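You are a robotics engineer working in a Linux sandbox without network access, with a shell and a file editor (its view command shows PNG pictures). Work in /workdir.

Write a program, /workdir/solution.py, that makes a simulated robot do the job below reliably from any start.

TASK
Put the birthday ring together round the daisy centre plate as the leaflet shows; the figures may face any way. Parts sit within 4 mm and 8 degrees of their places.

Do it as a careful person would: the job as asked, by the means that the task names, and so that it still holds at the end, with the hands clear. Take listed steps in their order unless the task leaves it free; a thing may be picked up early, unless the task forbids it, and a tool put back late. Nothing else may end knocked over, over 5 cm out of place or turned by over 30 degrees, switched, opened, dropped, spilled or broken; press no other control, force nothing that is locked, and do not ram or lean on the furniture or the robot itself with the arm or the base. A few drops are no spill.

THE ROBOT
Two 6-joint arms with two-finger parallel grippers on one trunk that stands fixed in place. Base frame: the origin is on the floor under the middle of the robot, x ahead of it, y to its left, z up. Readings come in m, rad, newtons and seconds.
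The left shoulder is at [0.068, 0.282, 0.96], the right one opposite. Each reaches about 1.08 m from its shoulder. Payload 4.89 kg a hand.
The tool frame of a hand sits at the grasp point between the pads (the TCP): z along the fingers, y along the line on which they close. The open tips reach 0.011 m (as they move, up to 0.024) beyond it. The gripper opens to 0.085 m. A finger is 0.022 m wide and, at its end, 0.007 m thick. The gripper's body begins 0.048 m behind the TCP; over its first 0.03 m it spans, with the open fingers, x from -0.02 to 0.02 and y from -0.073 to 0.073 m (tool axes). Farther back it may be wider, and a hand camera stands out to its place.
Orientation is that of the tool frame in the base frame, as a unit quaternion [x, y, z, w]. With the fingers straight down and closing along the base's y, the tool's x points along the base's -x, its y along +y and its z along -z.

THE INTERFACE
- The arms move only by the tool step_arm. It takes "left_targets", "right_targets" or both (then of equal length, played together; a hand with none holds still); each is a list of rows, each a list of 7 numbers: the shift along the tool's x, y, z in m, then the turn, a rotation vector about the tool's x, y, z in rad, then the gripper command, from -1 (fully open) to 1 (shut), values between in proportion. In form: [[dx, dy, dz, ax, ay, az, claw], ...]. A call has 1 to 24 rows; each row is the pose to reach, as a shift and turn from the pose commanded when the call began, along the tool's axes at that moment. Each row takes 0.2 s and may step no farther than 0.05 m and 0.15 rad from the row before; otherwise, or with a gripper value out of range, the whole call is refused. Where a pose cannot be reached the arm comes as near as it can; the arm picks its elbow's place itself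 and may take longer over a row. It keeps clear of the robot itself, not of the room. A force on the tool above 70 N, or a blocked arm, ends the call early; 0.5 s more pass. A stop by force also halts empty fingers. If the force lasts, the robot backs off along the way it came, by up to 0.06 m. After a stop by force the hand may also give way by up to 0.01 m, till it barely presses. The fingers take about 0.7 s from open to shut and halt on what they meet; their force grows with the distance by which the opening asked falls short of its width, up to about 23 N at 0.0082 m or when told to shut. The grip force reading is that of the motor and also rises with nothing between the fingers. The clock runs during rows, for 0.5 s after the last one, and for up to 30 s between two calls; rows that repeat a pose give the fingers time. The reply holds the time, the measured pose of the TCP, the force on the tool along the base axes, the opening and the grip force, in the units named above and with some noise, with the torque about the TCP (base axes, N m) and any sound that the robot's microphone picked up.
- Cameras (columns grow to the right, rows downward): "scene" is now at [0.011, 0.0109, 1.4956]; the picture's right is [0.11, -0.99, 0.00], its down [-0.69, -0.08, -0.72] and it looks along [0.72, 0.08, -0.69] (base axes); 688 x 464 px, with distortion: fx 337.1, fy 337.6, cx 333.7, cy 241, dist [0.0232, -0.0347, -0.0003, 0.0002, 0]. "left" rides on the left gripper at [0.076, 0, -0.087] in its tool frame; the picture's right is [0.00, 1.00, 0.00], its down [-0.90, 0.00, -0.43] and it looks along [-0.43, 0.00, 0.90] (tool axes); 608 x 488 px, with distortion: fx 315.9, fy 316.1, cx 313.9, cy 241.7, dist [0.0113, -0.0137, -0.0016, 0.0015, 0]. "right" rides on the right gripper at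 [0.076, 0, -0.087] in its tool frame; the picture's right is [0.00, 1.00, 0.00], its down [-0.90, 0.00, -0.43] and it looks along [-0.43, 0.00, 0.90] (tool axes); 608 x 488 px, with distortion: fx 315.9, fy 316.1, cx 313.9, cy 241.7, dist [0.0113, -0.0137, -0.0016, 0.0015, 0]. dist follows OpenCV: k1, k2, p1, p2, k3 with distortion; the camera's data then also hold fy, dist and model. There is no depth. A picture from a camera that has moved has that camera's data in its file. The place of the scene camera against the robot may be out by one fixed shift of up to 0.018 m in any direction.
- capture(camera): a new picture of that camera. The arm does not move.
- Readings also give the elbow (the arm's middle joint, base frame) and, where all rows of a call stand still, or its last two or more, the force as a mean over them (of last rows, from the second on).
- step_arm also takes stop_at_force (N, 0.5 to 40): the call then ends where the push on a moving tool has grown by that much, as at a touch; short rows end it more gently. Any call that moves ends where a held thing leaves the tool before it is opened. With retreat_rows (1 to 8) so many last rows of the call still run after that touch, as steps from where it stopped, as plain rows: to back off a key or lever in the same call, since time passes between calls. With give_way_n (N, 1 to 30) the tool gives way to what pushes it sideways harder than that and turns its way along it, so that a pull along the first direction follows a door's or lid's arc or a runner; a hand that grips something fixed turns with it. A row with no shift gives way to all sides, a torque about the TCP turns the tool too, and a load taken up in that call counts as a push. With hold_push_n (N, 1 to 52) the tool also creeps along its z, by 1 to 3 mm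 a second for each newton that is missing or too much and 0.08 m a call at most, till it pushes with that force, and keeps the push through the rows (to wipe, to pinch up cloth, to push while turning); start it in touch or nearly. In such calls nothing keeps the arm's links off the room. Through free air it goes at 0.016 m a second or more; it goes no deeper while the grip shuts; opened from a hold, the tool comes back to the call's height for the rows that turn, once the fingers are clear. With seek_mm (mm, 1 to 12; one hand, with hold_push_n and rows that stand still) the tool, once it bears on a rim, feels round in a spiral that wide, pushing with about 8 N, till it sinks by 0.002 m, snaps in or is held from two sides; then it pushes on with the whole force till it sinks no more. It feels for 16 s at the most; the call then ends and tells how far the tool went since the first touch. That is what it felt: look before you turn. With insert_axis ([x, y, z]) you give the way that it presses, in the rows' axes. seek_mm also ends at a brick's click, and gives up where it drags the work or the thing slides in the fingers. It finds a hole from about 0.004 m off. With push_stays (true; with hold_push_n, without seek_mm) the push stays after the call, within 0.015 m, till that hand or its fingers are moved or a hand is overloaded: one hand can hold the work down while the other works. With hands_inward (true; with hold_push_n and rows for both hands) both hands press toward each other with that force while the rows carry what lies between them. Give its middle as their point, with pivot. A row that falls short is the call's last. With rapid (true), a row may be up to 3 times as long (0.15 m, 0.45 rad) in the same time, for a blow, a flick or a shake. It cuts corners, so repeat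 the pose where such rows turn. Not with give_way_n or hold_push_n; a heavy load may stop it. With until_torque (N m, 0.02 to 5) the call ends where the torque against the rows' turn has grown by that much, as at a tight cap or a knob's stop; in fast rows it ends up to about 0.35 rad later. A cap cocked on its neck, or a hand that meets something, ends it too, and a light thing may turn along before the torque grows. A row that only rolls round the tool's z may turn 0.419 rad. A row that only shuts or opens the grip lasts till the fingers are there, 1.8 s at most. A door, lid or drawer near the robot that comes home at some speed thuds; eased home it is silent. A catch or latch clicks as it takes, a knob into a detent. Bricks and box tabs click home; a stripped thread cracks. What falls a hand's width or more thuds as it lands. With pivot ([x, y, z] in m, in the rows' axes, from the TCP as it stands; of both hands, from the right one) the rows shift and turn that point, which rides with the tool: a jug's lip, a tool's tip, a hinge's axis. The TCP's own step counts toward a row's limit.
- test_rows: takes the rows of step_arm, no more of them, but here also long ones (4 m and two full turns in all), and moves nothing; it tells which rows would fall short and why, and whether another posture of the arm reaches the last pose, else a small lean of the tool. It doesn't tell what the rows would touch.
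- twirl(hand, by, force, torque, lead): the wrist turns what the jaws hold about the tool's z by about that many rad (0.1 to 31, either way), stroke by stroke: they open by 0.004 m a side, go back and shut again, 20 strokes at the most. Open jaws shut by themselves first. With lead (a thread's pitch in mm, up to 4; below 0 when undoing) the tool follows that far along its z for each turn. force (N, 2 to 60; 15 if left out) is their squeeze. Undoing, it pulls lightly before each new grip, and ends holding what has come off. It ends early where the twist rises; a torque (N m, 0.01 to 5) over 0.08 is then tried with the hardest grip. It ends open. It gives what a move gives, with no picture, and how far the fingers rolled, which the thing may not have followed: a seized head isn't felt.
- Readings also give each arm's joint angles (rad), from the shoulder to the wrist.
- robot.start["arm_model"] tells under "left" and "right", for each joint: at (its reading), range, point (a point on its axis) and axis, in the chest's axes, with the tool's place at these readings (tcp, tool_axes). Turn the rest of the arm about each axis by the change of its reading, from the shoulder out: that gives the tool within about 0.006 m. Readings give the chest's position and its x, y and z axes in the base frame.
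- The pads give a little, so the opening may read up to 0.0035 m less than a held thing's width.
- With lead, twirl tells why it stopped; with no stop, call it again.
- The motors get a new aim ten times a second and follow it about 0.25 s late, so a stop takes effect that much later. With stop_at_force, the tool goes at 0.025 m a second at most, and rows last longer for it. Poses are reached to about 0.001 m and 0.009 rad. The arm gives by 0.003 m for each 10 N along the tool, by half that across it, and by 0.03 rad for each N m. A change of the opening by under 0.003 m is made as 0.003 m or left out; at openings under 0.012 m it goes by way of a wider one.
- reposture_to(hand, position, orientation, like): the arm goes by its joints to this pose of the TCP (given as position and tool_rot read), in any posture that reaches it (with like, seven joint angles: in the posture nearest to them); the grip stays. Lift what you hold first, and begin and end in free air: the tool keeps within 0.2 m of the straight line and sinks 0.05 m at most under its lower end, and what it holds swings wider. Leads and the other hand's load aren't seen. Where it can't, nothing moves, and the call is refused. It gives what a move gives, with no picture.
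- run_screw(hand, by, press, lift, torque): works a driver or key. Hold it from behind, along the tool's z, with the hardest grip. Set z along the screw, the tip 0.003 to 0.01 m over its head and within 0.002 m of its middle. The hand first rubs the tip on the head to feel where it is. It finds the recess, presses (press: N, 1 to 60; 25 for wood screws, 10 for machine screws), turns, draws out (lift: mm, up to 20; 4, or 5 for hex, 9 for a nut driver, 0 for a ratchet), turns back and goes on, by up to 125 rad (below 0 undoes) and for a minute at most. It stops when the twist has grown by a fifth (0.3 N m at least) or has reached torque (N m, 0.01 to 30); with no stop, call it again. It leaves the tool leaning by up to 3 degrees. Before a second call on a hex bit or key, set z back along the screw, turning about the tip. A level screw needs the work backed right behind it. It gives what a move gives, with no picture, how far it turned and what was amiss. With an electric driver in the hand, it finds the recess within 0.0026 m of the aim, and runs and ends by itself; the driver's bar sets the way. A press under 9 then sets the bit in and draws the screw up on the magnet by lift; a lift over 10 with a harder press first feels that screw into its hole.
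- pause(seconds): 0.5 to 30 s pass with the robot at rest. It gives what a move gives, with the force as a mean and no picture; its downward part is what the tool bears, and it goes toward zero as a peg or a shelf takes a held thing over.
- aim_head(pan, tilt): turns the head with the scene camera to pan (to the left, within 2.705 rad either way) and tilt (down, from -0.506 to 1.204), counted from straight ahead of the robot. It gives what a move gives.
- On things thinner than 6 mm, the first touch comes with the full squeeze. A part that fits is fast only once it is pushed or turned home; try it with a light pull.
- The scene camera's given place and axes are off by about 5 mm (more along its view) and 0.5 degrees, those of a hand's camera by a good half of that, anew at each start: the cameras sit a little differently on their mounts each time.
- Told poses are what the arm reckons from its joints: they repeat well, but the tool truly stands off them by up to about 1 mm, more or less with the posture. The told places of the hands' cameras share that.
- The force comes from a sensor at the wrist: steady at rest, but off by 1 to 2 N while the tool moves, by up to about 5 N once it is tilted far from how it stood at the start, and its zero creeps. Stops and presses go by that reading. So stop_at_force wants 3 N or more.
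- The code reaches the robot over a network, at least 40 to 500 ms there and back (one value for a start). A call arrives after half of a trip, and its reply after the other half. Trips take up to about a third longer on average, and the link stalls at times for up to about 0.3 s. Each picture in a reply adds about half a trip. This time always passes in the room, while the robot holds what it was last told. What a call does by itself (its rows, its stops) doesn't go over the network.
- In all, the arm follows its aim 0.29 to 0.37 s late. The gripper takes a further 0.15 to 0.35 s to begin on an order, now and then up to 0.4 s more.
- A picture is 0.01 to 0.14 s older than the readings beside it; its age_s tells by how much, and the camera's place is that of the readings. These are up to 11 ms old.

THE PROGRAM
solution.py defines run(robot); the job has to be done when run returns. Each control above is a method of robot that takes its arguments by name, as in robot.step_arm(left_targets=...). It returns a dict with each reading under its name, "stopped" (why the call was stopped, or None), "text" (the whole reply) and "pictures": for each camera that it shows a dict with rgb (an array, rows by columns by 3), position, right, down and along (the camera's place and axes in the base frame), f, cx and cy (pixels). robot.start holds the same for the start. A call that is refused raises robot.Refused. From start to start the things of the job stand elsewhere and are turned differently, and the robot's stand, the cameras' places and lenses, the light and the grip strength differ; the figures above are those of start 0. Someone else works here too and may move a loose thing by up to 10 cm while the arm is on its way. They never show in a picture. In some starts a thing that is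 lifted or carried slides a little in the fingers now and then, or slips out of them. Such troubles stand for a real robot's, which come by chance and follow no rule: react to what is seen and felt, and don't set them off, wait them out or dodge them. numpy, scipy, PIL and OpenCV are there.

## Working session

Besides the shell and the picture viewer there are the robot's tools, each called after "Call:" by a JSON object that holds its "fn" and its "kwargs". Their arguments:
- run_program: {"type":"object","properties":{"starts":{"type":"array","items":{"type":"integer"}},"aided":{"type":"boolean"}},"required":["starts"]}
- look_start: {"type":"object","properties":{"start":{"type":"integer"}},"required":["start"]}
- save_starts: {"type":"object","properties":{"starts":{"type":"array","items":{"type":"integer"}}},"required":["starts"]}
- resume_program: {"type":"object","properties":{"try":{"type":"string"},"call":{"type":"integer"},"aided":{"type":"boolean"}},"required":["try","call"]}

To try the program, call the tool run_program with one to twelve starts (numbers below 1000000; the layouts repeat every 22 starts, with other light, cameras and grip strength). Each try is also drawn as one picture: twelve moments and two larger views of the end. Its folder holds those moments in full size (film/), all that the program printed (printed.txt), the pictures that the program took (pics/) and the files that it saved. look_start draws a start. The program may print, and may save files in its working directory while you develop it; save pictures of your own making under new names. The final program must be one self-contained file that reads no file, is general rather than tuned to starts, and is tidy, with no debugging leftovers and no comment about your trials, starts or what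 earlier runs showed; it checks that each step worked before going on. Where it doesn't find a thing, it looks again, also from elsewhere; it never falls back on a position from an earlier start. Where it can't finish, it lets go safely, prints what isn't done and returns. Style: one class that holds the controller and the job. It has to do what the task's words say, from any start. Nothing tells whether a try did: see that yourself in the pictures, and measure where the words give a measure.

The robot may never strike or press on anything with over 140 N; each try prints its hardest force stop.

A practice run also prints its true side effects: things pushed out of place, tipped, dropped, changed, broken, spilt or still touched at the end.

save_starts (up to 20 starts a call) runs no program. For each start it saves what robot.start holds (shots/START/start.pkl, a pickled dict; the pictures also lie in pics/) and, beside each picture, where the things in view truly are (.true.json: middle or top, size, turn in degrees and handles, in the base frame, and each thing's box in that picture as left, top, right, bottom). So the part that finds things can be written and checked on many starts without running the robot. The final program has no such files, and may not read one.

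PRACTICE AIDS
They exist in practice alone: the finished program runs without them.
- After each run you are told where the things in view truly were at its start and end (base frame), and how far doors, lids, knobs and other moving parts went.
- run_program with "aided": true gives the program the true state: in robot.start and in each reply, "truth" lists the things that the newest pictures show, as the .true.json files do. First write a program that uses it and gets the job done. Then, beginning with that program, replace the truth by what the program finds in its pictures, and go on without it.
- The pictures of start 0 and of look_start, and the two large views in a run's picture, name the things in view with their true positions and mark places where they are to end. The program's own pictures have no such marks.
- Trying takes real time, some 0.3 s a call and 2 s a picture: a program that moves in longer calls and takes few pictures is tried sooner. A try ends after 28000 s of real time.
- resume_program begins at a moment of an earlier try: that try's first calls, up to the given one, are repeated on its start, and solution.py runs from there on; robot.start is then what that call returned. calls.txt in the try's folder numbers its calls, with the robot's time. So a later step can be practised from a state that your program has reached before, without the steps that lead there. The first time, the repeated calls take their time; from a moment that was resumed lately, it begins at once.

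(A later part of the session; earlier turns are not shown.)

Call:
{"fn": "run_program", "kwargs": {"starts": [29,32,35,38], "aided": true}}

```text
start 29: the program ran to its end; ended at 278 s after 137 calls; force stops 0; side effects: none; picture: runs/022_start29/film.png
truly, at the start (base frame, m): daisy centre plate middle [0.85, 0.141, 0.75], turned -179.0 degrees; green ring piece middle [0.664, 0.185, 0.75], turned 28.0 degrees; brass candle holder middle [0.672, -0.053, 0.752], turned 41.0 degrees; cream candle middle [0.857, -0.016, 0.779], turned -90.0 degrees; heart figure middle [0.773, -0.227, 0.764], turned -95.0 degrees; yellow ring piece middle [0.66, 0.395, 0.75], turned 174.0 degrees; brass candle holder middle [0.952, -0.076, 0.752], turned -65.0 degrees; cream candle middle [0.857, -0.069, 0.779], turned -90.0 degrees; daisy figure middle [0.979, 0.101, 0.767], turned 61.0 degrees; orange ring piece middle [0.902, 0.395, 0.75], turned 45.0 degrees; brass candle holder middle [0.945, -0.012, 0.752], turned 60.0 degrees; cream candle middle [0.857, -0.122, 0.779], turned -90.0 degrees; ladybird figure middle [0.643, 0.012, 0.77], turned -143.0 degrees; blue ring piece middle [0.756, 0.417, 0.75], turned 1.0 degrees; brass candle holder middle [0.824, -0.248, 0.752], turned 107.0 degrees; cream candle middle [0.857, -0.175, 0.779], turned -90.0 degrees
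truly, at the end (base frame, m): daisy centre plate middle [0.85, 0.141, 0.75], turned -179.0 degrees; green ring piece middle [0.931, 0.142, 0.75], turned 1.0 degrees; brass candle holder middle [0.672, -0.053, 0.752], turned 41.0 degrees; cream candle middle [0.857, -0.016, 0.779], turned -90.0 degrees; heart figure middle [0.773, -0.227, 0.764], turned -95.0 degrees; yellow ring piece middle [0.848, 0.222, 0.75], turned 91.0 degrees; brass candle holder middle [0.952, -0.076, 0.752], turned -65.0 degrees; cream candle middle [0.857, -0.069, 0.779], turned -90.0 degrees; daisy figure middle [0.979, 0.101, 0.767], turned 61.0 degrees; orange ring piece middle [0.902, 0.395, 0.75], turned 45.0 degrees; brass candle holder middle [0.945, -0.012, 0.752], turned 60.0 degrees; cream candle middle [0.857, -0.122, 0.779], turned -90.0 degrees; ladybird figure middle [0.643, 0.012, 0.77], turned -143.0 degrees; blue ring piece middle [0.756, 0.417, 0.75], turned 1.0 degrees; brass candle holder middle [0.824, -0.248, 0.752], turned 107.0 degrees; cream candle middle [0.857, -0.175, 0.779], turned -90.0 degrees

start 32: the program ran to its end; ended at 368 s after 157 calls; force stops 0; side effects: none; picture: runs/022_start32/film.png
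truly, at the start (base frame, m): daisy centre plate middle [0.729, 0.217, 0.75], turned -72.0 degrees; green ring piece middle [0.883, 0.486, 0.75], turned 15.0 degrees; brass candle holder middle [0.918, -0.169, 0.752], turned 121.0 degrees; cream candle middle [0.857, 0.034, 0.779], turned -90.0 degrees; heart figure middle [0.942, -0.114, 0.764], turned -71.0 degrees; yellow ring piece middle [0.639, 0.466, 0.75], turned 156.0 degrees; brass candle holder middle [0.924, -0.005, 0.752], turned 161.0 degrees; cream candle middle [0.857, -0.019, 0.779], turned -90.0 degrees; daisy figure middle [0.857, -0.187, 0.767], turned -70.0 degrees; orange ring piece middle [0.912, 0.201, 0.75], turned 9.0 degrees; brass candle holder middle [0.646, -0.058, 0.752], turned -55.0 degrees; cream candle middle [0.857, -0.072, 0.779], turned -90.0 degrees; ladybird figure middle [0.668, 0.076, 0.77], turned -90.0 degrees; blue ring piece middle [0.768, 0.459, 0.75], turned -8.0 degrees; brass candle holder middle [0.646, -0.161, 0.752], turned -65.0 degrees; cream candle middle [0.857, -0.125, 0.779], turned -90.0 degrees
truly, at the end (base frame, m): daisy centre plate middle [0.73, 0.217, 0.75], turned -72.0 degrees; green ring piece middle [0.755, 0.14, 0.75], turned -72.0 degrees; brass candle holder middle [0.918, -0.169, 0.752], turned 121.0 degrees; cream candle middle [0.857, 0.034, 0.779], turned -90.0 degrees; heart figure middle [0.942, -0.114, 0.764], turned -71.0 degrees; yellow ring piece middle [0.806, 0.242, 0.75], turned 18.0 degrees; brass candle holder middle [0.924, -0.005, 0.752], turned 161.0 degrees; cream candle middle [0.857, -0.019, 0.779], turned -90.0 degrees; daisy figure middle [0.857, -0.187, 0.767], turned -70.0 degrees; orange ring piece middle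 [0.912, 0.201, 0.75], turned 9.0 degrees; brass candle holder middle [0.646, -0.058, 0.752], turned -55.0 degrees; cream candle middle [0.857, -0.072, 0.779], turned -90.0 degrees; ladybird figure middle [0.668, 0.076, 0.77], turned -90.0 degrees; blue ring piece middle [0.768, 0.459, 0.75], turned -8.0 degrees; brass candle holder middle [0.646, -0.161, 0.752], turned -65.0 degrees; cream candle middle [0.857, -0.125, 0.779], turned -90.0 degrees

start 35: the program ran to its end; ended at 298 s after 147 calls; force stops 0; side effects: none; picture: runs/022_start35/film.png
truly, at the start (base frame, m): daisy centre plate middle [0.792, 0.167, 0.75], turned -136.0 degrees; green ring piece middle [0.85, 0.395, 0.75], turned 0.0 degrees; brass candle holder middle [0.947, 0.124, 0.752], turned 38.0 degrees; cream candle middle [0.902, -0.073, 0.779], turned -104.0 degrees; heart figure middle [0.678, -0.038, 0.764], turned 5.0 degrees; yellow ring piece middle [0.67, 0.382, 0.75], turned 3.0 degrees; brass candle holder middle [0.648, 0.125, 0.752], turned 8.0 degrees; cream candle middle [0.89, -0.125, 0.779], turned -104.0 degrees; daisy figure middle [0.942, 0.033, 0.767], turned -79.0 degrees; orange ring piece middle [0.938, 0.414, 0.75], turned 1.0 degrees; brass candle holder middle [0.678, -0.242, 0.752], turned -69.0 degrees; cream candle middle [0.877, -0.176, 0.779], turned -104.0 degrees; ladybird figure middle [0.947, 0.28, 0.77], turned -74.0 degrees; blue ring piece middle [0.764, 0.395, 0.75], turned 0.0 degrees; brass candle holder middle [0.651, 0.008, 0.752], turned -40.0 degrees; cream candle middle [0.864, -0.227, 0.779], turned -104.0 degrees
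truly, at the end (base frame, m): daisy centre plate middle [0.793, 0.167, 0.75], turned -136.0 degrees; green ring piece middle [0.849, 0.109, 0.75], turned -46.0 degrees; brass candle holder middle [0.947, 0.124, 0.752], turned 38.0 degrees; cream candle middle [0.902, -0.073, 0.779], turned -104.0 degrees; heart figure middle [0.678, -0.038, 0.764], turned 5.0 degrees; yellow ring piece middle [0.851, 0.223, 0.75], turned 45.0 degrees; brass candle holder middle [0.648, 0.125, 0.752], turned 8.0 degrees; cream candle middle [0.89, -0.125, 0.779], turned -104.0 degrees; daisy figure middle [0.942, 0.033, 0.767], turned -79.0 degrees; orange ring piece middle [0.938, 0.414, 0.75], turned 1.0 degrees; brass candle holder middle [0.678, -0.242, 0.752], turned -69.0 degrees; cream candle middle [0.877, -0.176, 0.779], turned -104.0 degrees; ladybird figure middle [0.947, 0.28, 0.77], turned -74.0 degrees; blue ring piece middle [0.764, 0.395, 0.75], turned 0.0 degrees; brass candle holder middle [0.651, 0.008, 0.752], turned -40.0 degrees; cream candle middle [0.864, -0.227, 0.779], turned -104.0 degrees

start 38: the program ran to its end; ended at 342 s after 157 calls; force stops 0; side effects: none; picture: runs/022_start38/film.png
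truly, at the start (base frame, m): daisy centre plate middle [0.81, 0.116, 0.75], turned -90.0 degrees; green ring piece middle [0.856, 0.338, 0.75], turned 3.0 degrees; brass candle holder middle [0.694, 0.032, 0.752], turned 122.0 degrees; cream candle middle [0.855, -0.069, 0.779], turned -90.0 degrees; heart figure middle [0.971, 0.056, 0.764], turned -1.0 degrees; yellow ring piece middle [0.638, 0.369, 0.75], turned 151.0 degrees; brass candle holder middle [0.923, -0.175, 0.752], turned 114.0 degrees; cream candle middle [0.855, -0.122, 0.779], turned -90.0 degrees; daisy figure middle [0.642, -0.073, 0.767], turned 16.0 degrees; orange ring piece middle [0.958, 0.304, 0.75], turned 177.0 degrees; brass candle holder middle [0.885, -0.003, 0.752], turned -130.0 degrees; cream candle middle [0.856, -0.175, 0.779], turned -90.0 degrees; ladybird figure middle [0.64, -0.119, 0.77], turned -38.0 degrees; blue ring piece middle [0.758, 0.34, 0.75], turned 1.0 degrees; brass candle holder middle [0.979, -0.11, 0.752], turned 61.0 degrees; cream candle middle [0.856, -0.228, 0.779], turned -90.0 degrees
truly, at the end (base frame, m): daisy centre plate middle [0.81, 0.115, 0.75], turned -90.0 degrees; green ring piece middle [0.811, 0.034, 0.75], turned -90.0 degrees; brass candle holder middle [0.694, 0.032, 0.752], turned 122.0 degrees; cream candle middle [0.855, -0.069, 0.779], turned -90.0 degrees; heart figure middle [0.971, 0.056, 0.764], turned -1.0 degrees; yellow ring piece middle [0.891, 0.115, 0.75], turned 0.0 degrees; brass candle holder middle [0.923, -0.175, 0.752], turned 114.0 degrees; cream candle middle [0.855, -0.122, 0.779], turned -90.0 degrees; daisy figure middle [0.642, -0.073, 0.767], turned 16.0 degrees; orange ring piece middle [0.958,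 0.304, 0.75], turned 177.0 degrees; brass candle holder middle [0.885, -0.003, 0.752], turned -130.0 degrees; cream candle middle [0.856, -0.175, 0.779], turned -90.0 degrees; ladybird figure middle [0.64, -0.119, 0.77], turned -38.0 degrees; blue ring piece middle [0.757, 0.34, 0.75], turned 1.0 degrees; brass candle holder middle [0.979, -0.11, 0.752], turned 61.0 degrees; cream candle middle [0.856, -0.228, 0.779], turned -90.0 degrees
```

```bash
cd /workdir; for d in runs/022_*; do echo == $d; sed -n '/dropped/,$p' $d/log.txt | grep -vE "feel|True" | cut -c1-150 | head -24; done
```

```text
== runs/022_start29
  90.2 dropped 1
 143.5 stock z 0.7395 unseen [] ra85 pl85 ye80 or91 bl95 gr92 ho88 ho87 ho85 ho84 fi83 he86 la74 da84 ca92 ca89 ca85 ca83
 143.5 MOVE yellow left to plate cost 2.6 [741.8 150.6] [848.5 231.5] [46.  0.] [-29.   0.]
 168.2   #30 load 0.8714285714285714 moved [ 0.2  0.  -0.2] [ 0.   0.2 -0.8] err [ 0.2  0.5 -0.5  0.2] tilt 0 open 50.7
 175.1   #31 load 0.8 moved [-0.1 -0.   0.2] [-0.   0.1 -0.1] err [ 0.7  0.5 -1.2 -0. ] tilt 0 open 50.7
 184.0 MOVE green left to plate cost 1.8 [672.3 190.5] [939.9 142.7] [-46.4  15. ] [-73.  15.]
 195.4   #34 load 0.8740157480314961 moved [-0.3  0.7 -0.1] [ 0.2 -0.2  0.6] err [-0.5  0.6 -0.5  0.2] tilt 0 open 50.3
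 202.0   #35 load 0.96875 moved [-0.   0.3  0.3] [ 0.  -0.1  0.1] err [ 0.3  1.1 -1.5 -0.1] tilt 0 open 50.3
 266.0 stock z 0.7395 unseen [] ra90 pl91 ye*92 or93 bl94 gr*90 ho89 ho85 ho85 ho81 fi85 he87 la70 da84 ca95 ca92 ca89 ca79
Not put in: blue, orange, holder, daisy, heart, fir, ladybird, candle
== runs/022_start32
 100.1 dropped 0
 195.7   #32 close yellow 4 0.94 -> 0.91 [742.8 459.1 769.8] [ -51.7    0.5 -180. ] err [ 0.6  0.3 -0.2  0.4] tilt 0
 219.4   #36 close blue 4 0.83 -> 0.89 [777.5 458.  749.7] [-131.6    0.4   90. ] err [ 0.1  0.4 -0.3 -0.2] tilt 0
 219.4 stock z 0.7400 unseen [] ra88 pl88 or95 gr91 ho87 ho86 ho85 ho83 fi76 he90 la77 da79 ca89 ca89 ca87 ca87 ye91 bl88
 219.4 MOVE yellow left to plate cost 0.4 [742.8 459.2] [815.  245.5] [66.4  8.2] [-72.   8.]
 237.9   #38 load 0.9154929577464789 moved [ 0.1  0.7 -0.2] [0.  0.3 0. ] err [-0.2 -0.1  0.5  0.4] tilt 0 open 50.8
 249.1   #39 load 0.7777777777777778 moved [ 0.3 -0.   0.8] [0.  0.2 0.1] err [ 0.1  0.2  0.2 -0.3] tilt 0 open 50.8
 259.1 MOVE green left to plate cost 0.4 [892.3 489.3] [756.9 131.5] [105.1   8. ] [17.8  8. ]
 278.0   #42 load 0.8661417322834646 moved [ 0.5 -0.3 -0.4] [0.  0.  0.1] err [-0.1 -0.3  0.3  0.6] tilt 0 open 50.8
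 286.7   #43 load 0.9285714285714286 moved [-0.2  0.1 -0.2] [-0.  -0.2  0.1] err [ 0.2  0.7  0.1 -0.3] tilt 0 open 50.8
 357.0 stock z 0.7400 unseen [] ra88 pl89 ye*92 or95 bl94 gr*78 ho85 ho84 ho83 ho82 fi77 he90 la76 da78 ca87 ca85 ca83 ca81
Not put in: blue, orange, holder, daisy, heart, fir, ladybird, candle
== runs/022_start35
  89.4 dropped 0
 173.3   #32 close yellow 4 0.93 -> 0.89 [739.9 394.2 770.2] [-176.3    0.4  180. ] err [ 0.4 -1.3  0.1 -0.3] tilt 0
 173.3 stock z 0.7399 unseen [] ra91 pl86 or90 bl56 gr95 ho87 ho86 ho82 ho81 fi85 he88 la72 da74 ca86 ca83 ca81 ca76 ye88
 173.3 MOVE green left to plate cost 0.6 [859.8 393.6] [855.2 101.1] [90.  0.] [44.1  0. ]
 190.4   #34 load 0.9009009009009009 moved [-0.2 -0.5 -0. ] [-0.  -0.1 -0.2] err [-0.6 -0.9 -0.4 -0.2] tilt 0 open 50.9
 197.0   #35 load 0.9298245614035088 moved [ 0.3 -0.1 -0. ] [-0.   0.1 -0.3] err [-0.1 -0.8 -0.2  0.4] tilt 0 open 50.9
 206.0 MOVE yellow left to plate cost 0.5 [740.  394.2] [857.  229.3] [-87.3  -8. ] [-45.7  -8. ]
 220.7   #38 load 0.8571428571428571 moved [ 0.1  0.8 -0. ] [-0.   0.3  0.2] err [ 0.3 -1.3  0.1  0.3] tilt 0 open 50.9
 226.7   #39 load 0.9591836734693877 moved [-0.1 -0.6  0. ] [ 0.   0.2 -0.1] err [ 0.2 -0.9 -0.   0.1] tilt 0 open 50.9
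 286.8 stock z 0.7399 unseen [] ra93 pl88 ye*91 or95 bl91 gr*84 ho85 ho83 ho80 ho78 fi87 he83 la74 da75 ca87 ca84 ca82 ca82
Not put in: blue, orange, holder, daisy, heart, fir, ladybird, candle
== runs/022_start38
  92.4 dropped 2
 181.0   #32 close yellow 4 0.97 -> 0.96 [747.2 289.5 769.6] [-137.4    0.2   -0. ] err [ 0.7  0.6 -0.4  0.2] tilt 0
 203.0   #36 close blue 4 0.91 -> 0.92 [766.5 339.8 749.8] [-137.3    0.9  180. ] err [ 0.  -0.3 -0.3 -0.2] tilt 0
 203.0 stock z 0.7396 unseen [] ra83 pl86 or95 gr91 ho87 ho84 ho83 ho83 fi86 he85 la75 da78 ca84 ca81 ca76 ca73 ye95 bl91
 203.0 MOVE yellow left to plate cost 0.6 [747.3 289.6] [899.6 115.6] [96.2  8.1] [-89.9   8. ]
 221.3   #38 load 0.9924812030075187 moved [-0.1  0.7 -0.3] [0.1 0.3 0.4] err [ 0.   0.1 -0.   0.1] tilt 0 open 50.7
 232.8   #39 load 0.8939393939393939 moved [-0.4 -0.2 -0. ] [-0.1  0.3 -0.1] err [-0.1  0.6  0.1  0.1] tilt 0 open 50.7
 242.0 MOVE green left to plate cost 0.4 [865.4 338.4] [809.3  25.4] [92.9  8. ] [-0.2  8. ]
 259.3   #42 load 0.8707482993197279 moved [-0.1 -0.5 -0.2] [-0.  -0.2 -0.1] err [-0.2 -0.1  0.3  0.1] tilt 0 open 50.7
 267.2   #43 load 0.8775510204081632 moved [ 0.1 -0.1  0.3] [-0.  -0.1  0.1] err [-0.8  0.6 -0.6 -0.2] tilt 1 open 50.7
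 331.2 stock z 0.7396 unseen [] ra88 pl91 ye*95 or95 bl94 gr*88 ho88 ho85 ho85 ho85 fi85 he85 la75 da76 ca84 ca75 ca74 ca72
Not put in: blue, orange, holder, daisy, heart, fir, ladybird, candle
```

```bash
cd /workdir/w && ls && cat build.sh && ./build.sh; wc -l src/*.py sol.py; cat src/10_head.py src/20_shapes.py
```

```text
a.png
b.png
base.py
build.sh
c1.py
cal0.pkl
cal1.pkl
cal10.pkl
cal11.pkl
cal12.pkl
cal13.pkl
cal14.pkl
cal15.pkl
cal16.pkl
cal17.pkl
cal18.pkl
cal19.pkl
cal2.pkl
cal3.pkl
cal4.pkl
cal5.pkl
cal6.pkl
cal7.pkl
cal8.pkl
cal9.pkl
dbg.py
dep.sh
dev.py
ed.py
fall0.pkl
fall1.pkl
fall2.pkl
fall3.pkl
fall4.pkl
fall5.pkl
fall6.pkl
fall7.pkl
kin0.py
leaf0.png
leaf1.png
m0.png
m1.py
m12.png
m16.png
m2.py
m3.py
m4.png
m4.py
m5.py
m6.py
m8.png
mont.py
p8.sh
par.sh
sol.py
src
st0.pkl
st1.pkl
st10.pkl
st11.pkl
st12.pkl
st13.pkl
st14.pkl
st15.pkl
st16.pkl
st17.pkl
st18.pkl
st19.pkl
st2.pkl
st3.pkl
st4.pkl
st5.pkl
st6.pkl
st7.pkl
st8.pkl
st9.pkl
stk0.pkl
stk1.pkl
stk10.pkl
stk11.pkl
stk12.pkl
stk13.pkl
stk14.pkl
stk15.pkl
stk16.pkl
stk17.pkl
stk18.pkl
stk19.pkl
stk2.pkl
stk3.pkl
stk4.pkl
stk5.pkl
stk6.pkl
stk7.pkl
stk8.pkl
stk9.pkl
sum.sh
sv0
sv1
sv10
sv11
sv12
sv13
sv14
sv15
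sv16
sv17
sv18
sv19
sv2
sv3
sv4
sv5
sv6
sv7
sv8
sv9
t.py
t0.py
t1.py
t10.py
t11.py
t12.py
t13.py
t14.py
t15.py
t16.py
t17.py
t18.py
t19.py
t2.py
t20.py
t21.py
t22.py
t23.py
t3.py
t4.py
t5.py
t6.py
t7.py
t8.py
t9.py
tile.py
x1.npy
x3.npy
x_drop.py
x_drop2.py
x_rescue.py
x_tilt.py
#!/bin/bash
cd /workdir; cat w/src/*.py > w/sol.py
    51 src/10_head.py
   266 src/20_shapes.py
   221 src/30_vision.py
   131 src/35_maps.py
    86 src/37_strays.py
   207 src/40_arm.py
    96 src/50_plan.py
   401 src/60_class.py
   428 src/70_job.py
  1887 sol.py
  3774 total
"""Put the birthday ring together round the daisy centre plate.

The hand cameras survey the table and calibrate themselves on the large parts. Every part is
located by fitting its outline to the pictures, carried with a grip that is checked for reach and
clearance, lowered until it is felt to sit, and looked at again before the next one is fetched.

Lengths are in metres and angles in radians; only the drawings of shapes are in millimetres.
"""
from types import SimpleNamespace as Record

import cv2
import numpy as np
from scipy import ndimage
from scipy.spatial.transform import Rotation

MM = 0.001
UP = np.array([0.0, 0.0, 1.0])
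HANDS = ('left', 'right')

# The leaflet: the pieces anticlockwise as seen from above, what each part goes onto, and the steps.
RING_ORDER = ('yellow', 'orange', 'blue', 'green')
TAKEN_BY = {**dict.fromkeys(RING_ORDER, ('plate',)), 'holder': RING_ORDER, 'candle': ('holder',),
            'daisy': ('yellow',), 'heart': ('green',), 'fir': ('blue',), 'ladybird': ('orange',)}
PIECE_STEPS = (('yellow', 'green'), ('blue', 'orange'))
STEPS = (*PIECE_STEPS, ('holder',), ('daisy', 'heart'), ('fir', 'ladybird'), ('candle',))


def unit(v):
    return v / np.maximum(np.linalg.norm(v, axis=-1, keepdims=True), 1e-12)


def wrap(angle):
    return (angle + np.pi) % (2 * np.pi) - np.pi


def turn(axis, angle):
    """Rotation matrices about the axis 'x', 'y' or 'z', one for each angle."""
    vectors = np.multiply.outer(angle, np.eye(3)['xyz'.index(axis)])
    return Rotation.from_rotvec(vectors.reshape(-1, 3)).as_matrix().reshape(np.shape(angle) + (3, 3))


def heading(axes):
    """Turn about the vertical of a thing that stands upright."""
    return np.arctan2(axes[1, 0], axes[0, 0])


def grid(*ranges):
    """All combinations of the given values, one to a row."""
    return np.stack(np.meshgrid(*ranges, indexing='ij'), -1).reshape(-1, len(ranges))


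# ------------------------------------------------------------------------------------- shapes
# A loft is a pair of matching outlines, anticlockwise about the way from the first to the second.

def arc(radius, start, end, count):
    angles = np.linspace(start, end, count)
    return radius * np.c_[np.cos(angles), np.sin(angles)]


def circle(radius, centre=(0, 0), count=32):
    return arc(radius, 0, 2 * np.pi, count + 1)[:-1] + centre


def level(outline, z):
    return np.c_[outline, np.full(len(outline), z)] * MM


def prism(outline, bottom, top):
    return level(outline, bottom), level(outline, top)


def cone(low_radius, bottom, high_radius, top):
    return level(circle(low_radius), bottom), level(circle(high_radius), top)


def slab(outline, thickness=8.0):
    """An upright flat piece whose outline is drawn in x and z."""
    return tuple(face @ turn('x', np.pi / 2).T for face in prism(outline, -thickness / 2, thickness / 2))


def box(x0, x1, y0, y1, bottom, top):
    return prism([(x0, y0), (x1, y0), (x1, y1), (x0, y1)], bottom, top)


def face_normals(loft):
    low, high = loft
    sides = unit(np.cross(np.roll(low, -1, 0) - low, high - low))
    return sides, unit(high.mean(0) - low.mean(0))


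def half_spaces(lofts):
    """Faces of convex lofts as rows (normal, offset); the first two of each are its caps."""
    solids = []
    for low, high in lofts:
        sides, axis = face_normals((low, high))
        solids.append(np.vstack([[*-axis, -axis @ low[0]], [*axis, axis @ high[0]],
                                 np.c_[sides, (sides * low).sum(1)]]))
    most = max(map(len, solids))
    return np.array([np.pad(faces, ((0, most - len(faces)), (0, 0)), 'edge') for faces in solids])


def depth_outside(solids, points):
    """How far each point lies outside each convex solid; negative within."""
    return (np.einsum('sfk,nk->nsf', solids[..., :3], points) - solids[..., 3]).max(-1)


def rim_samples(rim, sides, cap, step):
    """Rows (point, tangent, normal, normal, is_crease) spread evenly round a closed outline."""
    spans = np.roll(rim, -1, 0) - rim
    lengths = np.linalg.norm(spans, axis=1)
    ends = np.cumsum(lengths)
    along = np.arange(min(step, ends[-1]) / 2, ends[-1], step)
    i = np.searchsorted(ends, along)
    points = rim[i] + spans[i] * (1 - (ends[i] - along) / lengths[i])[:, None]
    return np.c_[points, unit(spans[i]), sides[i], np.tile(cap, (len(i), 1)), np.ones(len(i))]


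def loft_samples(loft, step):
    """Samples of every edge of a loft, in the form that rim_samples gives."""
    low, high = loft
    sides, axis = face_normals(loft)
    before = np.roll(sides, 1, 0)
    count = int(np.linalg.norm(high[0] - low[0]) / step)
    rows = [rim_samples(low, sides, -axis, step), rim_samples(high, sides, axis, step)]
    for share in (np.arange(count) + 0.5) / max(count, 1):
        rows.append(np.c_[low + share * (high - low), unit(high - low), before, sides,
                          (before * sides).sum(1) < 0.8])
    return np.vstack(rows)


def make_shape(patches, level_mm, plain=(), outer=None, marks=(), hollows=(), step=2.0, folds=1, smooth=False):
    """Describe a part for the cameras and for the planner.

    patches gives its convex lofts by colour; it is sought by the first colour at the height
    level_mm. plain are lofts of no telling colour and hollows are free of the colours. outer stands
    in for the lofts' edges, marks are outlines on level faces, and folds tells how often the shape
    repeats in a full turn (0 for a round one). A smooth shape shows no edges but its outline.
    """
    lofts = [loft for patch in patches.values() for loft in patch] + list(plain)
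    solids = half_spaces(lofts)
    rows = [rim_samples(mark, np.tile(UP, (len(mark), 1)), UP, step * MM) for mark in marks]
    if outer is not None:
        rows.append(loft_samples(outer, step * MM))
    else:
        for i, loft in enumerate(lofts):
            samples = loft_samples(loft, step * MM)
            others = np.delete(depth_outside(solids, samples[:, :3]), i, 1)
            rows.append(samples[(others > 0.2 * MM).all(1)])
    corners = [np.vstack(loft) for loft in lofts]
    points = np.vstack(corners)
    shape = Record(level=level_mm * MM, folds=folds, edges=np.vstack(rows), solids=solids, corners=corners,
                   points=points, height=points[:, 2].max(), radius=np.linalg.norm(points[:, :2], axis=1).max(),
                   colour=next(iter(patches)), hollows=half_spaces(hollows) if hollows else None, patches={})
    shape.edges[:, 12] *= not smooth
    across = np.arange(-shape.radius, shape.radius, max(shape.radius / 10, 2 * MM))
    probes = grid(across, across, np.arange(shape.level % (3 * MM), shape.height, 3 * MM))
    for colour, patch in patches.items():
        rest = [loft for loft in lofts if not any(loft is own for own in patch)]
        own = Record(solids=half_spaces(patch), rest=half_spaces(rest) if rest else None)
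        inside = probes[within(shape, own.solids, probes, 0.4 * MM)]
        own.probes = inside[np.linspace(0, len(inside) - 1, 80).astype(int)]
        shape.patches[colour] = own
    return shape


def within(shape, solids, points, depth):
    """Which points lie so deep in the shape's given solids and outside its hollows."""
    inside = (depth_outside(solids, points) < -depth).any(1)
    return inside if shape.hollows is None else inside & (depth_outside(shape.hollows, points) > depth).all(1)


RING_INNER, RING_MIDDLE, RING_OUTER, RING_HEIGHT = 65.2, 90.0, 114.7, 20.0
HOLE_ANGLE, HOLE_RADIUS, HOLE_FLOOR, CUP_FLOOR = np.pi / 8, 8.35, 7.0, 5.0
RACK_HOLES, RACK_FLOOR = grid([-60, 0, 60], [-79.5, -26.5, 26.5, 79.5]), 4.0


def hole_centre(side):
    """Centre of a piece's hole for a holder (side -1) or a figure (side 1), in mm."""
    return RING_MIDDLE * np.array([np.cos(HOLE_ANGLE) - 1, side * np.sin(HOLE_ANGLE)])


def piece_shape(colour):
    """A quarter of the ring; its origin is under its middle and x points outward."""
    origin = np.array([RING_MIDDLE, 0])
    inner_end, outer_end = (np.pi / 4 - 0.88 / r for r in (RING_INNER, RING_OUTER))
    notch = np.array([(80.6, 10.3), (80.6, -10.3)])
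    neck = 5.26 / RING_INNER
    outline = np.vstack([arc(RING_OUTER, -outer_end, outer_end, 37), arc(RING_INNER, inner_end, neck, 13),
                         notch, arc(RING_INNER, -neck, -inner_end, 13)]) - origin
    outside, inside = arc(RING_OUTER, -outer_end, outer_end, 9), arc(RING_INNER, -inner_end, inner_end, 9)
    sectors = [prism(np.array([outside[i], outside[i + 1], inside[i + 1], inside[i]]) - origin, 0, RING_HEIGHT)
               for i in range(8)]
    holes = [circle(HOLE_RADIUS, hole_centre(side)) for side in (-1, 1)]
    slot = np.array([(64, -5), *notch[::-1], (64, 5)]) - origin
    return make_shape({colour: sectors}, RING_HEIGHT - 0.5, outer=prism(outline, 0, RING_HEIGHT), step=3.5,
                      marks=[level(hole, RING_HEIGHT) for hole in holes],
                      hollows=[prism(gap, 0, 2 * RING_HEIGHT) for gap in (*holes, slot)])


def plate_shape():
    tenon = prism([(64.9, -4.3), (79.6, -8.9), (79.6, 8.9), (64.9, 4.3)], 0, RING_HEIGHT)
    tenons = [tuple(face @ axes.T for face in tenon) for axes in turn('z', np.arange(4) * np.pi / 2)]
    off_petal = wrap(np.arange(128) * np.pi / 8) / 8
    petals = 31 * np.cos(off_petal) + np.sqrt(np.maximum(11.4 ** 2 - (31 * np.sin(off_petal)) ** 2, 0))
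    flower = circle(1, count=128) * petals[:, None]
    return make_shape({'wood': [prism(circle(64.2, count=72), 0, 8), *tenons]}, 7.5, step=3.0, folds=4,
                      marks=[level(circle(13.8), 8.8), level(flower, 8.8)], hollows=[prism(circle(42), 0, 16)])


def rack_shape():
    holes = [circle(9, centre) for centre in RACK_HOLES]
    return make_shape({'brown': [box(-85, 85, -105, 105, 0, 14.2)]}, 13.5, step=4.0, folds=2,
                      marks=[level(hole, 14.2) for hole in holes[4:8]], hollows=[prism(hole, 0, 28) for hole in holes])


def make_shapes():
    peg = cone(7.8, 0, 7.8, 21)
    holder = [cone(14, 13, 14, 14), cone(7.8, 14, 7.8, 22.8), cone(7.8, 22.8, 6.6, 23.8)]
    skirts = [cone(13.5, 30.6, 7, 42), cone(10.7, 40.3, 4.7, 49.5), cone(8.1, 47.3, 0.5, 61.5)]
    heart = [slab(circle(9, (-7.6, 39))), slab(circle(9, (7.6, 39))), slab([(0, 20), (15, 33.9), (0, 43.5), (-15, 33.9)])]
    daisy = [slab(circle(6.1, centre + (0, 35.8), 20)) for centre in arc(10.8, np.pi / 2, 13 * np.pi / 6, 6)]
    shapes = {colour: piece_shape(colour) for colour in RING_ORDER}
    shapes.update(
        plate=plate_shape(), rack=rack_shape(),
        holder=make_shape({'brass': holder}, 13.5, [cone(7.8, 0, 7.8, 13)], folds=0),
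        candle=make_shape({'cream': [cone(6, 0.2, 6, 65.5), cone(5.7, 65.5, 0.9, 70)]}, 45, [cone(0.8, 70, 0.8, 74.5)],
                          step=1.5, folds=0, smooth=True),
        fir=make_shape({'green': skirts}, 36, [peg, cone(9.2, 20.4, 9.2, 30.6)], folds=0),
        heart=make_shape({'pink': heart, 'beech': [peg]}, 37, folds=2),
        daisy=make_shape({'beech': [peg], 'pale': daisy}, 3.5, [slab(circle(8, (0, 35.8)))], folds=2),
        ladybird=make_shape({'red': [slab(circle(14.5, (0, 35.6)))], 'beech': [peg]}, 35,
                            [slab(circle(7.5, (0, 51)))], folds=2))
    return shapes


SHAPES = make_shapes()


def make_thing(kind, position, axes):
    """A part in a pose; host is the part of the ring that it sits on, and mark how sure its finding is."""
    return Record(kind=kind, shape=SHAPES[kind], position=np.array(position, float), axes=np.array(axes, float),
                  host=None, mark=0.0)


def is_small(thing):
    return thing.shape.radius < 0.03


def is_upright(thing):
    return thing.axes[2, 2] > 0.99


def in_base(thing, points):
    return points @ thing.axes.T + thing.position


def middle(thing):
    return in_base(thing, UP * thing.shape.height / 2)


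def top(thing):
    return in_base(thing, thing.shape.points)[:, 2].max()


def leaning(yaw, lean, spin):
    """Axes of a part that is spun about its own axis and then leans toward the bearing yaw."""
    return turn('z', yaw) @ turn('y', lean) @ turn('z', spin)


def attitude(thing):
    """The part's yaw, lean and spin; a flat figure's spin is rounded so that it leans on its edge or its face."""
    x, y, z = thing.axes[:, 2]
    yaw, lean = np.arctan2(y, x), np.arctan2(np.hypot(x, y), z)
    spin = heading(leaning(yaw, lean, 0).T @ thing.axes)
    return yaw, lean, np.round(spin / (np.pi / 2)) * np.pi / 2 if thing.shape.folds else spin


def resting(kind, place, axes):
    """A part with these axes whose middle is over the place and whose lowest point is at its height."""
    thing = make_thing(kind, place, axes)
    thing.position -= (*(middle(thing) - place)[:2], (thing.shape.points @ axes[2]).min())
    return thing


def seat(kind, host):
    """A part of this kind where it belongs on its host; a plate's x points at the yellow piece."""
    axes = host.axes
    if kind in RING_ORDER:
        axes = axes @ turn('z', RING_ORDER.index(kind) * np.pi / 2)
        return make_thing(kind, host.position + axes[:, 0] * RING_MIDDLE * MM, axes)
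    place = (0, 0, CUP_FLOOR) if kind == 'candle' else (*hole_centre(-1 if kind == 'holder' else 1), HOLE_FLOOR)
    return make_thing(kind, in_base(host, np.array(place) * MM), axes)


def quarter_turns(plate):
    return [make_thing('plate', plate.position, plate.axes @ axes) for axes in turn('z', np.arange(4) * np.pi / 2)]


def sits(thing, host):
    """Whether the part is in its place on the host."""
    place = seat(thing.kind, host)
    turned = abs(heading(place.axes.T @ thing.axes)) if thing.kind in RING_ORDER else 0
    return np.linalg.norm(thing.position - place.position) < 3.2 * MM and turned < np.radians(5) and is_upright(thing)


def rests_on(thing, other):
    return thing.host is not None and (thing.host is other or rests_on(thing.host, other))


def clash(thing, other):
    """Whether two parts would take up the same room."""
    if other is thing.host or other.kind == 'rack' and is_small(thing):
        return False
    core = in_base(thing, thing.shape.patches[thing.shape.colour].probes)
    return within(other.shape, other.shape.solids, (core - other.position) @ other.axes, 0).mean() > 0.25
```

```bash
cd /workdir/w && cat src/30_vision.py
```

```text
# ------------------------------------------------------------------------------------- pictures

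# Ranges of hue in degrees, of saturation and of brightness against the table; brass and wax also glare.
ANY = (-999, 999)
COLOURS = {
    'yellow': [((38, 68), (0.42, 2), (0.7, 9))], 'orange': [((15, 34), (0.42, 2), (1.1, 9)), ((15, 32), (0.7, 2), (0.6, 9))],
    'blue': [((205, 240), (0.25, 2), (0.3, 9))], 'green': [((92, 150), (0.18, 2), (0.2, 9))],
    'pink': [((-50, -6), (0.15, 0.65), (0.45, 9))], 'red': [((-10, 13), (0.38, 2), (0.25, 9))],
    'brown': [((14, 29), (0.25, 0.6), (0.3, 1.15))], 'wood': [((28, 75), (0.1, 0.6), (0.8, 9))],
    'beech': [((22, 46), (0.28, 0.8), (0.25, 1.9))],
    'cream': [((33, 70), (0.12, 0.45), (0.55, 9)), (ANY, (-1, 0.2), (1.08, 9))],
    'tinted': [(ANY, (0.17, 2), (0.25, 9))],
    'pale': [(ANY, (-1, 0.33), (0.5, 9))], 'brass': [((28, 66), (0.5, 2), (0.25, 9)), (ANY, (-1, 0.5), (1.35, 9))],
}
PROFILE_STEP = 0.5      # pixels between the samples of a search line across an edge
FAINTEST_EDGE = 4.0     # grey levels per pixel


def project(view, points):
    """Pixels at which the view shows base-frame points."""
    q = (points - view.position) @ view.axes
    depth = np.maximum(q[..., 2], 1e-3)
    x, y = q[..., 0] / depth, q[..., 1] / depth
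    k1, k2, p1, p2, k3 = view.distortion
    r2 = np.minimum(x * x + y * y, 2.0)
    gain = 1 + r2 * (k1 + r2 * (k2 + r2 * k3))
    x, y = np.clip(x, -3, 3), np.clip(y, -3, 3)
    bent = np.stack([x * gain + 2 * p1 * x * y + p2 * (r2 + 2 * x * x),
                     y * gain + 2 * p2 * x * y + p1 * (r2 + 2 * y * y)], -1)
    return bent * view.focal + view.centre


def sample(image, pixels):
    """Values of an image at any array of pixels; zero outside it."""
    count = pixels.size // 2
    where = np.zeros((count // 512 + 1, 512, 2), np.float32)
    where.reshape(-1, 2)[:count] = pixels.reshape(-1, 2)
    values = cv2.remap(image, where, None, cv2.INTER_LINEAR).reshape(-1, *image.shape[2:])
    return values[:count].reshape(pixels.shape[:-1] + image.shape[2:])


def silhouette(view, clouds, margin):
    """Mask of what the convex point clouds cover in the view, widened by so many pixels."""
    mask = np.zeros(view.rgb.shape[:2], np.uint8)
    for cloud in clouds:
        ahead = cloud[(cloud - view.position) @ view.axes[:, 2] > 0.01]
        if len(ahead) > 2:
            cv2.fillConvexPoly(mask, cv2.convexHull(np.round(project(view, ahead)).astype(np.int32)), 1)
    return cv2.dilate(mask, cv2.getStructuringElement(cv2.MORPH_ELLIPSE, (2 * margin + 1,) * 2)) > 0


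def likeness(view, colour):
    """How well each pixel matches a named colour, from 0 to 1."""
    if colour not in view.likeness:
        matches = [np.prod([np.clip(np.minimum(channel - low, high - channel) / soft + 0.5, 0, 1)
                            for channel, (low, high), soft in zip(view.hsv, ranges, (6, 0.1, 0.12))], 0)
                   for ranges in COLOURS[colour]]
        view.likeness[colour] = np.max(matches, 0).astype(np.float32)
    return view.likeness[colour]


def hidden_by(thing, solids, eye, points, margin):
    """Which points these solids of the thing hide from the eye, with their sides moved out by the margin."""
    eye, points = (eye - thing.position) @ thing.axes, (points - thing.position) @ thing.axes
    rays = points - eye
    centre = UP * thing.shape.height / 2
    nearest = eye + rays * np.clip(rays @ (centre - eye) / (rays * rays).sum(1), 0, 1)[:, None]
    near = np.linalg.norm(nearest - centre, axis=1) < np.hypot(thing.shape.radius, centre[2]) + 3 * MM
    hidden = np.zeros(len(points), bool)
    if near.any():
        room = solids[..., 3] - solids[..., :3] @ eye + np.where(np.arange(solids.shape[1]) < 2, -0.4 * MM, margin)
        rate = np.einsum('sfk,nk->nsf', solids[..., :3], rays[near])
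        time = room / np.where(np.abs(rate) < 1e-12, 1e-12, rate)
        enter, leave = np.where(rate <= -1e-12, time, 0).max(-1), np.where(rate > -1e-12, time, 1).min(-1)
        hidden[near] = (np.maximum(enter, 0) < np.minimum(leave, 1)).any(1)
    return hidden


def in_sight(view, points, blockers):
    """Which points show in the view, clear of the gripper and of the blocking things."""
    seen = sample(view.free, project(view, points)) > 0.99
    for blocker in blockers:
        seen[seen] = ~hidden_by(blocker, blocker.shape.solids, view.position, points[seen], 1.0 * MM)
    return seen


def colour_share(thing, views, others):
    """The share of the thing's worst matching patch that has its colour; patches that hardly show are left out."""
    shares = []
    for colour, patch in thing.shape.patches.items():
        values, probes = [], in_base(thing, patch.probes)
        for view in views:
            seen = in_sight(view, probes, others)
            if patch.rest is not None:
                seen[seen] = ~hidden_by(thing, patch.rest, view.position, probes[seen], 0)
            values.extend(sample(likeness(view, colour), project(view, probes[seen])))
        if len(values) >= len(probes) * len(views) / 4:
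            shares.append(np.mean(values))
    return min(shares, default=0.0)


def scan_edges(thing, view, others, reach):
    """Search lines across the thing's visible edges, each so many pixels long to either side.

    Gives the edge points, the pixels that each moves along its line for a metre of shift in x, y
    and z, and the picture's contrast along the lines.
    """
    edges = thing.shape.edges
    toward = (view.position - thing.position) @ thing.axes - edges[:, :3]
    first, second = (toward * edges[:, 6:9]).sum(1) > 0, (toward * edges[:, 9:12]).sum(1) > 0
    edges = edges[(first != second) | (first & second & (edges[:, 12] > 0))]
    points, tangents = in_base(thing, edges[:, :3]), edges[:, 3:6] @ thing.axes.T
    seen = in_sight(view, points, others) & (np.linalg.norm(np.cross(unit(points - view.position), tangents), axis=1) > 0.25)
    seen[seen] = ~hidden_by(thing, thing.shape.solids, view.position, points[seen], -0.25 * MM)
    points, tangents = points[seen], tangents[seen]
    pixels = project(view, points)
    slopes = (project(view, points[:, None] + 1e-4 * np.eye(3)) - pixels[:, None]) / 1e-4
    along = unit(np.einsum('nk,nkj->nj', tangents, slopes))
    across = along[:, ::-1] * (1, -1)
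    offsets = np.arange(-reach - 2, reach + 2.01, PROFILE_STEP)
    lines = pixels[:, None] + offsets[:, None] * across[:, None]
    colours = sum(sample(view.rgb, lines + shift * along[:, None]) for shift in (-1, 0, 1)) / 3
    change = ndimage.gaussian_filter1d(colours, 0.7 / PROFILE_STEP, axis=1, order=1) / PROFILE_STEP
    contrast = np.linalg.norm(change, axis=-1) * (sample(view.free, lines) > 0.99)
    return Record(points=points, slope=np.einsum('nkj,nj->nk', slopes, across), offsets=offsets, contrast=contrast)


def join_scans(scans):
    return Record(offsets=scans[0].offsets, **{name: np.concatenate([getattr(scan, name) for scan in scans])
                                               for name in ('points', 'slope', 'contrast')})


def motion_slopes(scan, origin):
    """Pixels along each search line for a shift and for a turn about the origin."""
    return np.c_[scan.slope, np.cross(scan.points - origin, scan.slope)]


def nearest_edges(scan, expected, window):
    """Offset of the best edge near the expected offset on each line, and whether there is one."""
    g = scan.contrast
    before, after = np.roll(g, 1, 1), np.roll(g, -1, 1)
    away = (scan.offsets - np.reshape(expected, (-1, 1))) / window
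    merit = g * ((g >= before) & (g > after) & (np.abs(away) <= 1) & (before > 0) & (after > 0)) * np.exp(-away ** 2)
    best = np.arange(len(g)), merit.argmax(1)
    shift = 0.5 * (before - after)[best] / np.minimum((before - 2 * g + after)[best], -1e-6)
    return scan.offsets[best[1]] + PROFILE_STEP * shift, (merit[best] > 0) & (g[best] > FAINTEST_EDGE)


def best_motion(scan, slopes, motions):
    """The one of the trial motions that lays the most edge points on edges of the picture."""
    strength = ndimage.gaussian_filter1d(scan.contrast / (scan.contrast + 15), 0.5 / PROFILE_STEP, axis=1)
    index = np.round((motions @ slopes.T - scan.offsets[0]) / PROFILE_STEP).astype(int)
    scores = strength[np.arange(len(slopes)), np.clip(index, 0, len(scan.offsets) - 1)].sum(1)
    return motions[scores.argmax()]


def trial_motions(shape, shift, angle):
    """Shifts and turns on the table, up to the given ones, in steps of about a millimetre."""
    steps = np.arange(-shift, shift + 1e-9, MM)
    count = 0 if shape.folds == 0 else int(np.ceil(angle * shape.radius / (1.2 * MM)))
    return grid(steps, steps, [0], [0], [0], np.linspace(-angle, angle, 2 * count + 1) * (count > 0))


def solve(slopes, offsets, spread, so_far):
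    """Robust least-squares step for parameters of the given spread, already moved by so_far."""
    scaled = slopes * spread
    pull = np.divide(so_far, spread, out=np.zeros(len(spread)), where=spread > 0)
    weights = np.ones(len(offsets))
    for softness in (1.5, 1.0, 0.6, 0.4, 0.4, 0.4):
        step = np.linalg.solve(scaled.T * weights @ scaled + np.eye(len(spread)), scaled.T * weights @ offsets - pull)
        weights = 1 / (1 + ((offsets - scaled @ step) / softness) ** 2)
    return step * spread


def displace(thing, motion):
    """Shift the thing and turn it about its middle."""
    centre = middle(thing) + motion[:3]
    thing.axes = Rotation.from_rotvec(motion[3:]).as_matrix() @ thing.axes
    thing.position = thing.position + centre - middle(thing)


def fit_edges(thing, views, others, spread, trials=None, frame=np.eye(3)):
    """Move the thing so that its edges lie on those of the pictures.

    spread gives the likely shift and turn along the axes of the frame, and trials are motions in
    that frame to choose the beginning from. Returns the share of edge points that then match and
    their number.
    """
    basis = np.kron(np.eye(2), frame)
    if trials is not None:
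        scan = join_scans([scan_edges(thing, view, others, 20) for view in views])
        displace(thing, basis @ best_motion(scan, motion_slopes(scan, middle(thing)) @ basis, trials))
    so_far = np.zeros(6)
    for window in (3.0, 2.0, 1.5):
        scan = join_scans([scan_edges(thing, view, others, 3) for view in views])
        offsets, found = nearest_edges(scan, 0, window)
        slopes = motion_slopes(scan, middle(thing)) @ basis
        step = solve(slopes[found], offsets[found], np.asarray(spread, float), so_far)
        displace(thing, basis @ step)
        so_far += step
    matched = found & (np.abs(offsets - slopes @ step) < 0.9)
    return matched.sum() / max(len(matched), 1), len(matched)


def mark_fit(thing, views, others, spread, trials):
    """Fit the thing to the views and mark it, from 0 to 1, by how well its edges and colours then match."""
    share, count = fit_edges(thing, views, others, spread, trials)
    thing.mark = share * count / (count + 10) * min(colour_share(thing, views, others) / 0.5, 1)


def views_of(thing, views, others, most):
    """The nearest views that show the thing; none unless there are two."""
    probes = in_base(thing, np.vstack([patch.probes for patch in thing.shape.patches.values()]))
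    showing = [view for view in views if in_sight(view, probes, others).mean() > 0.3]
    return sorted(showing, key=lambda view: np.linalg.norm(view.position - thing.position))[:most] if len(showing) > 1 else []


def surest(things):
    return sorted(things, key=lambda thing: -thing.mark)
```

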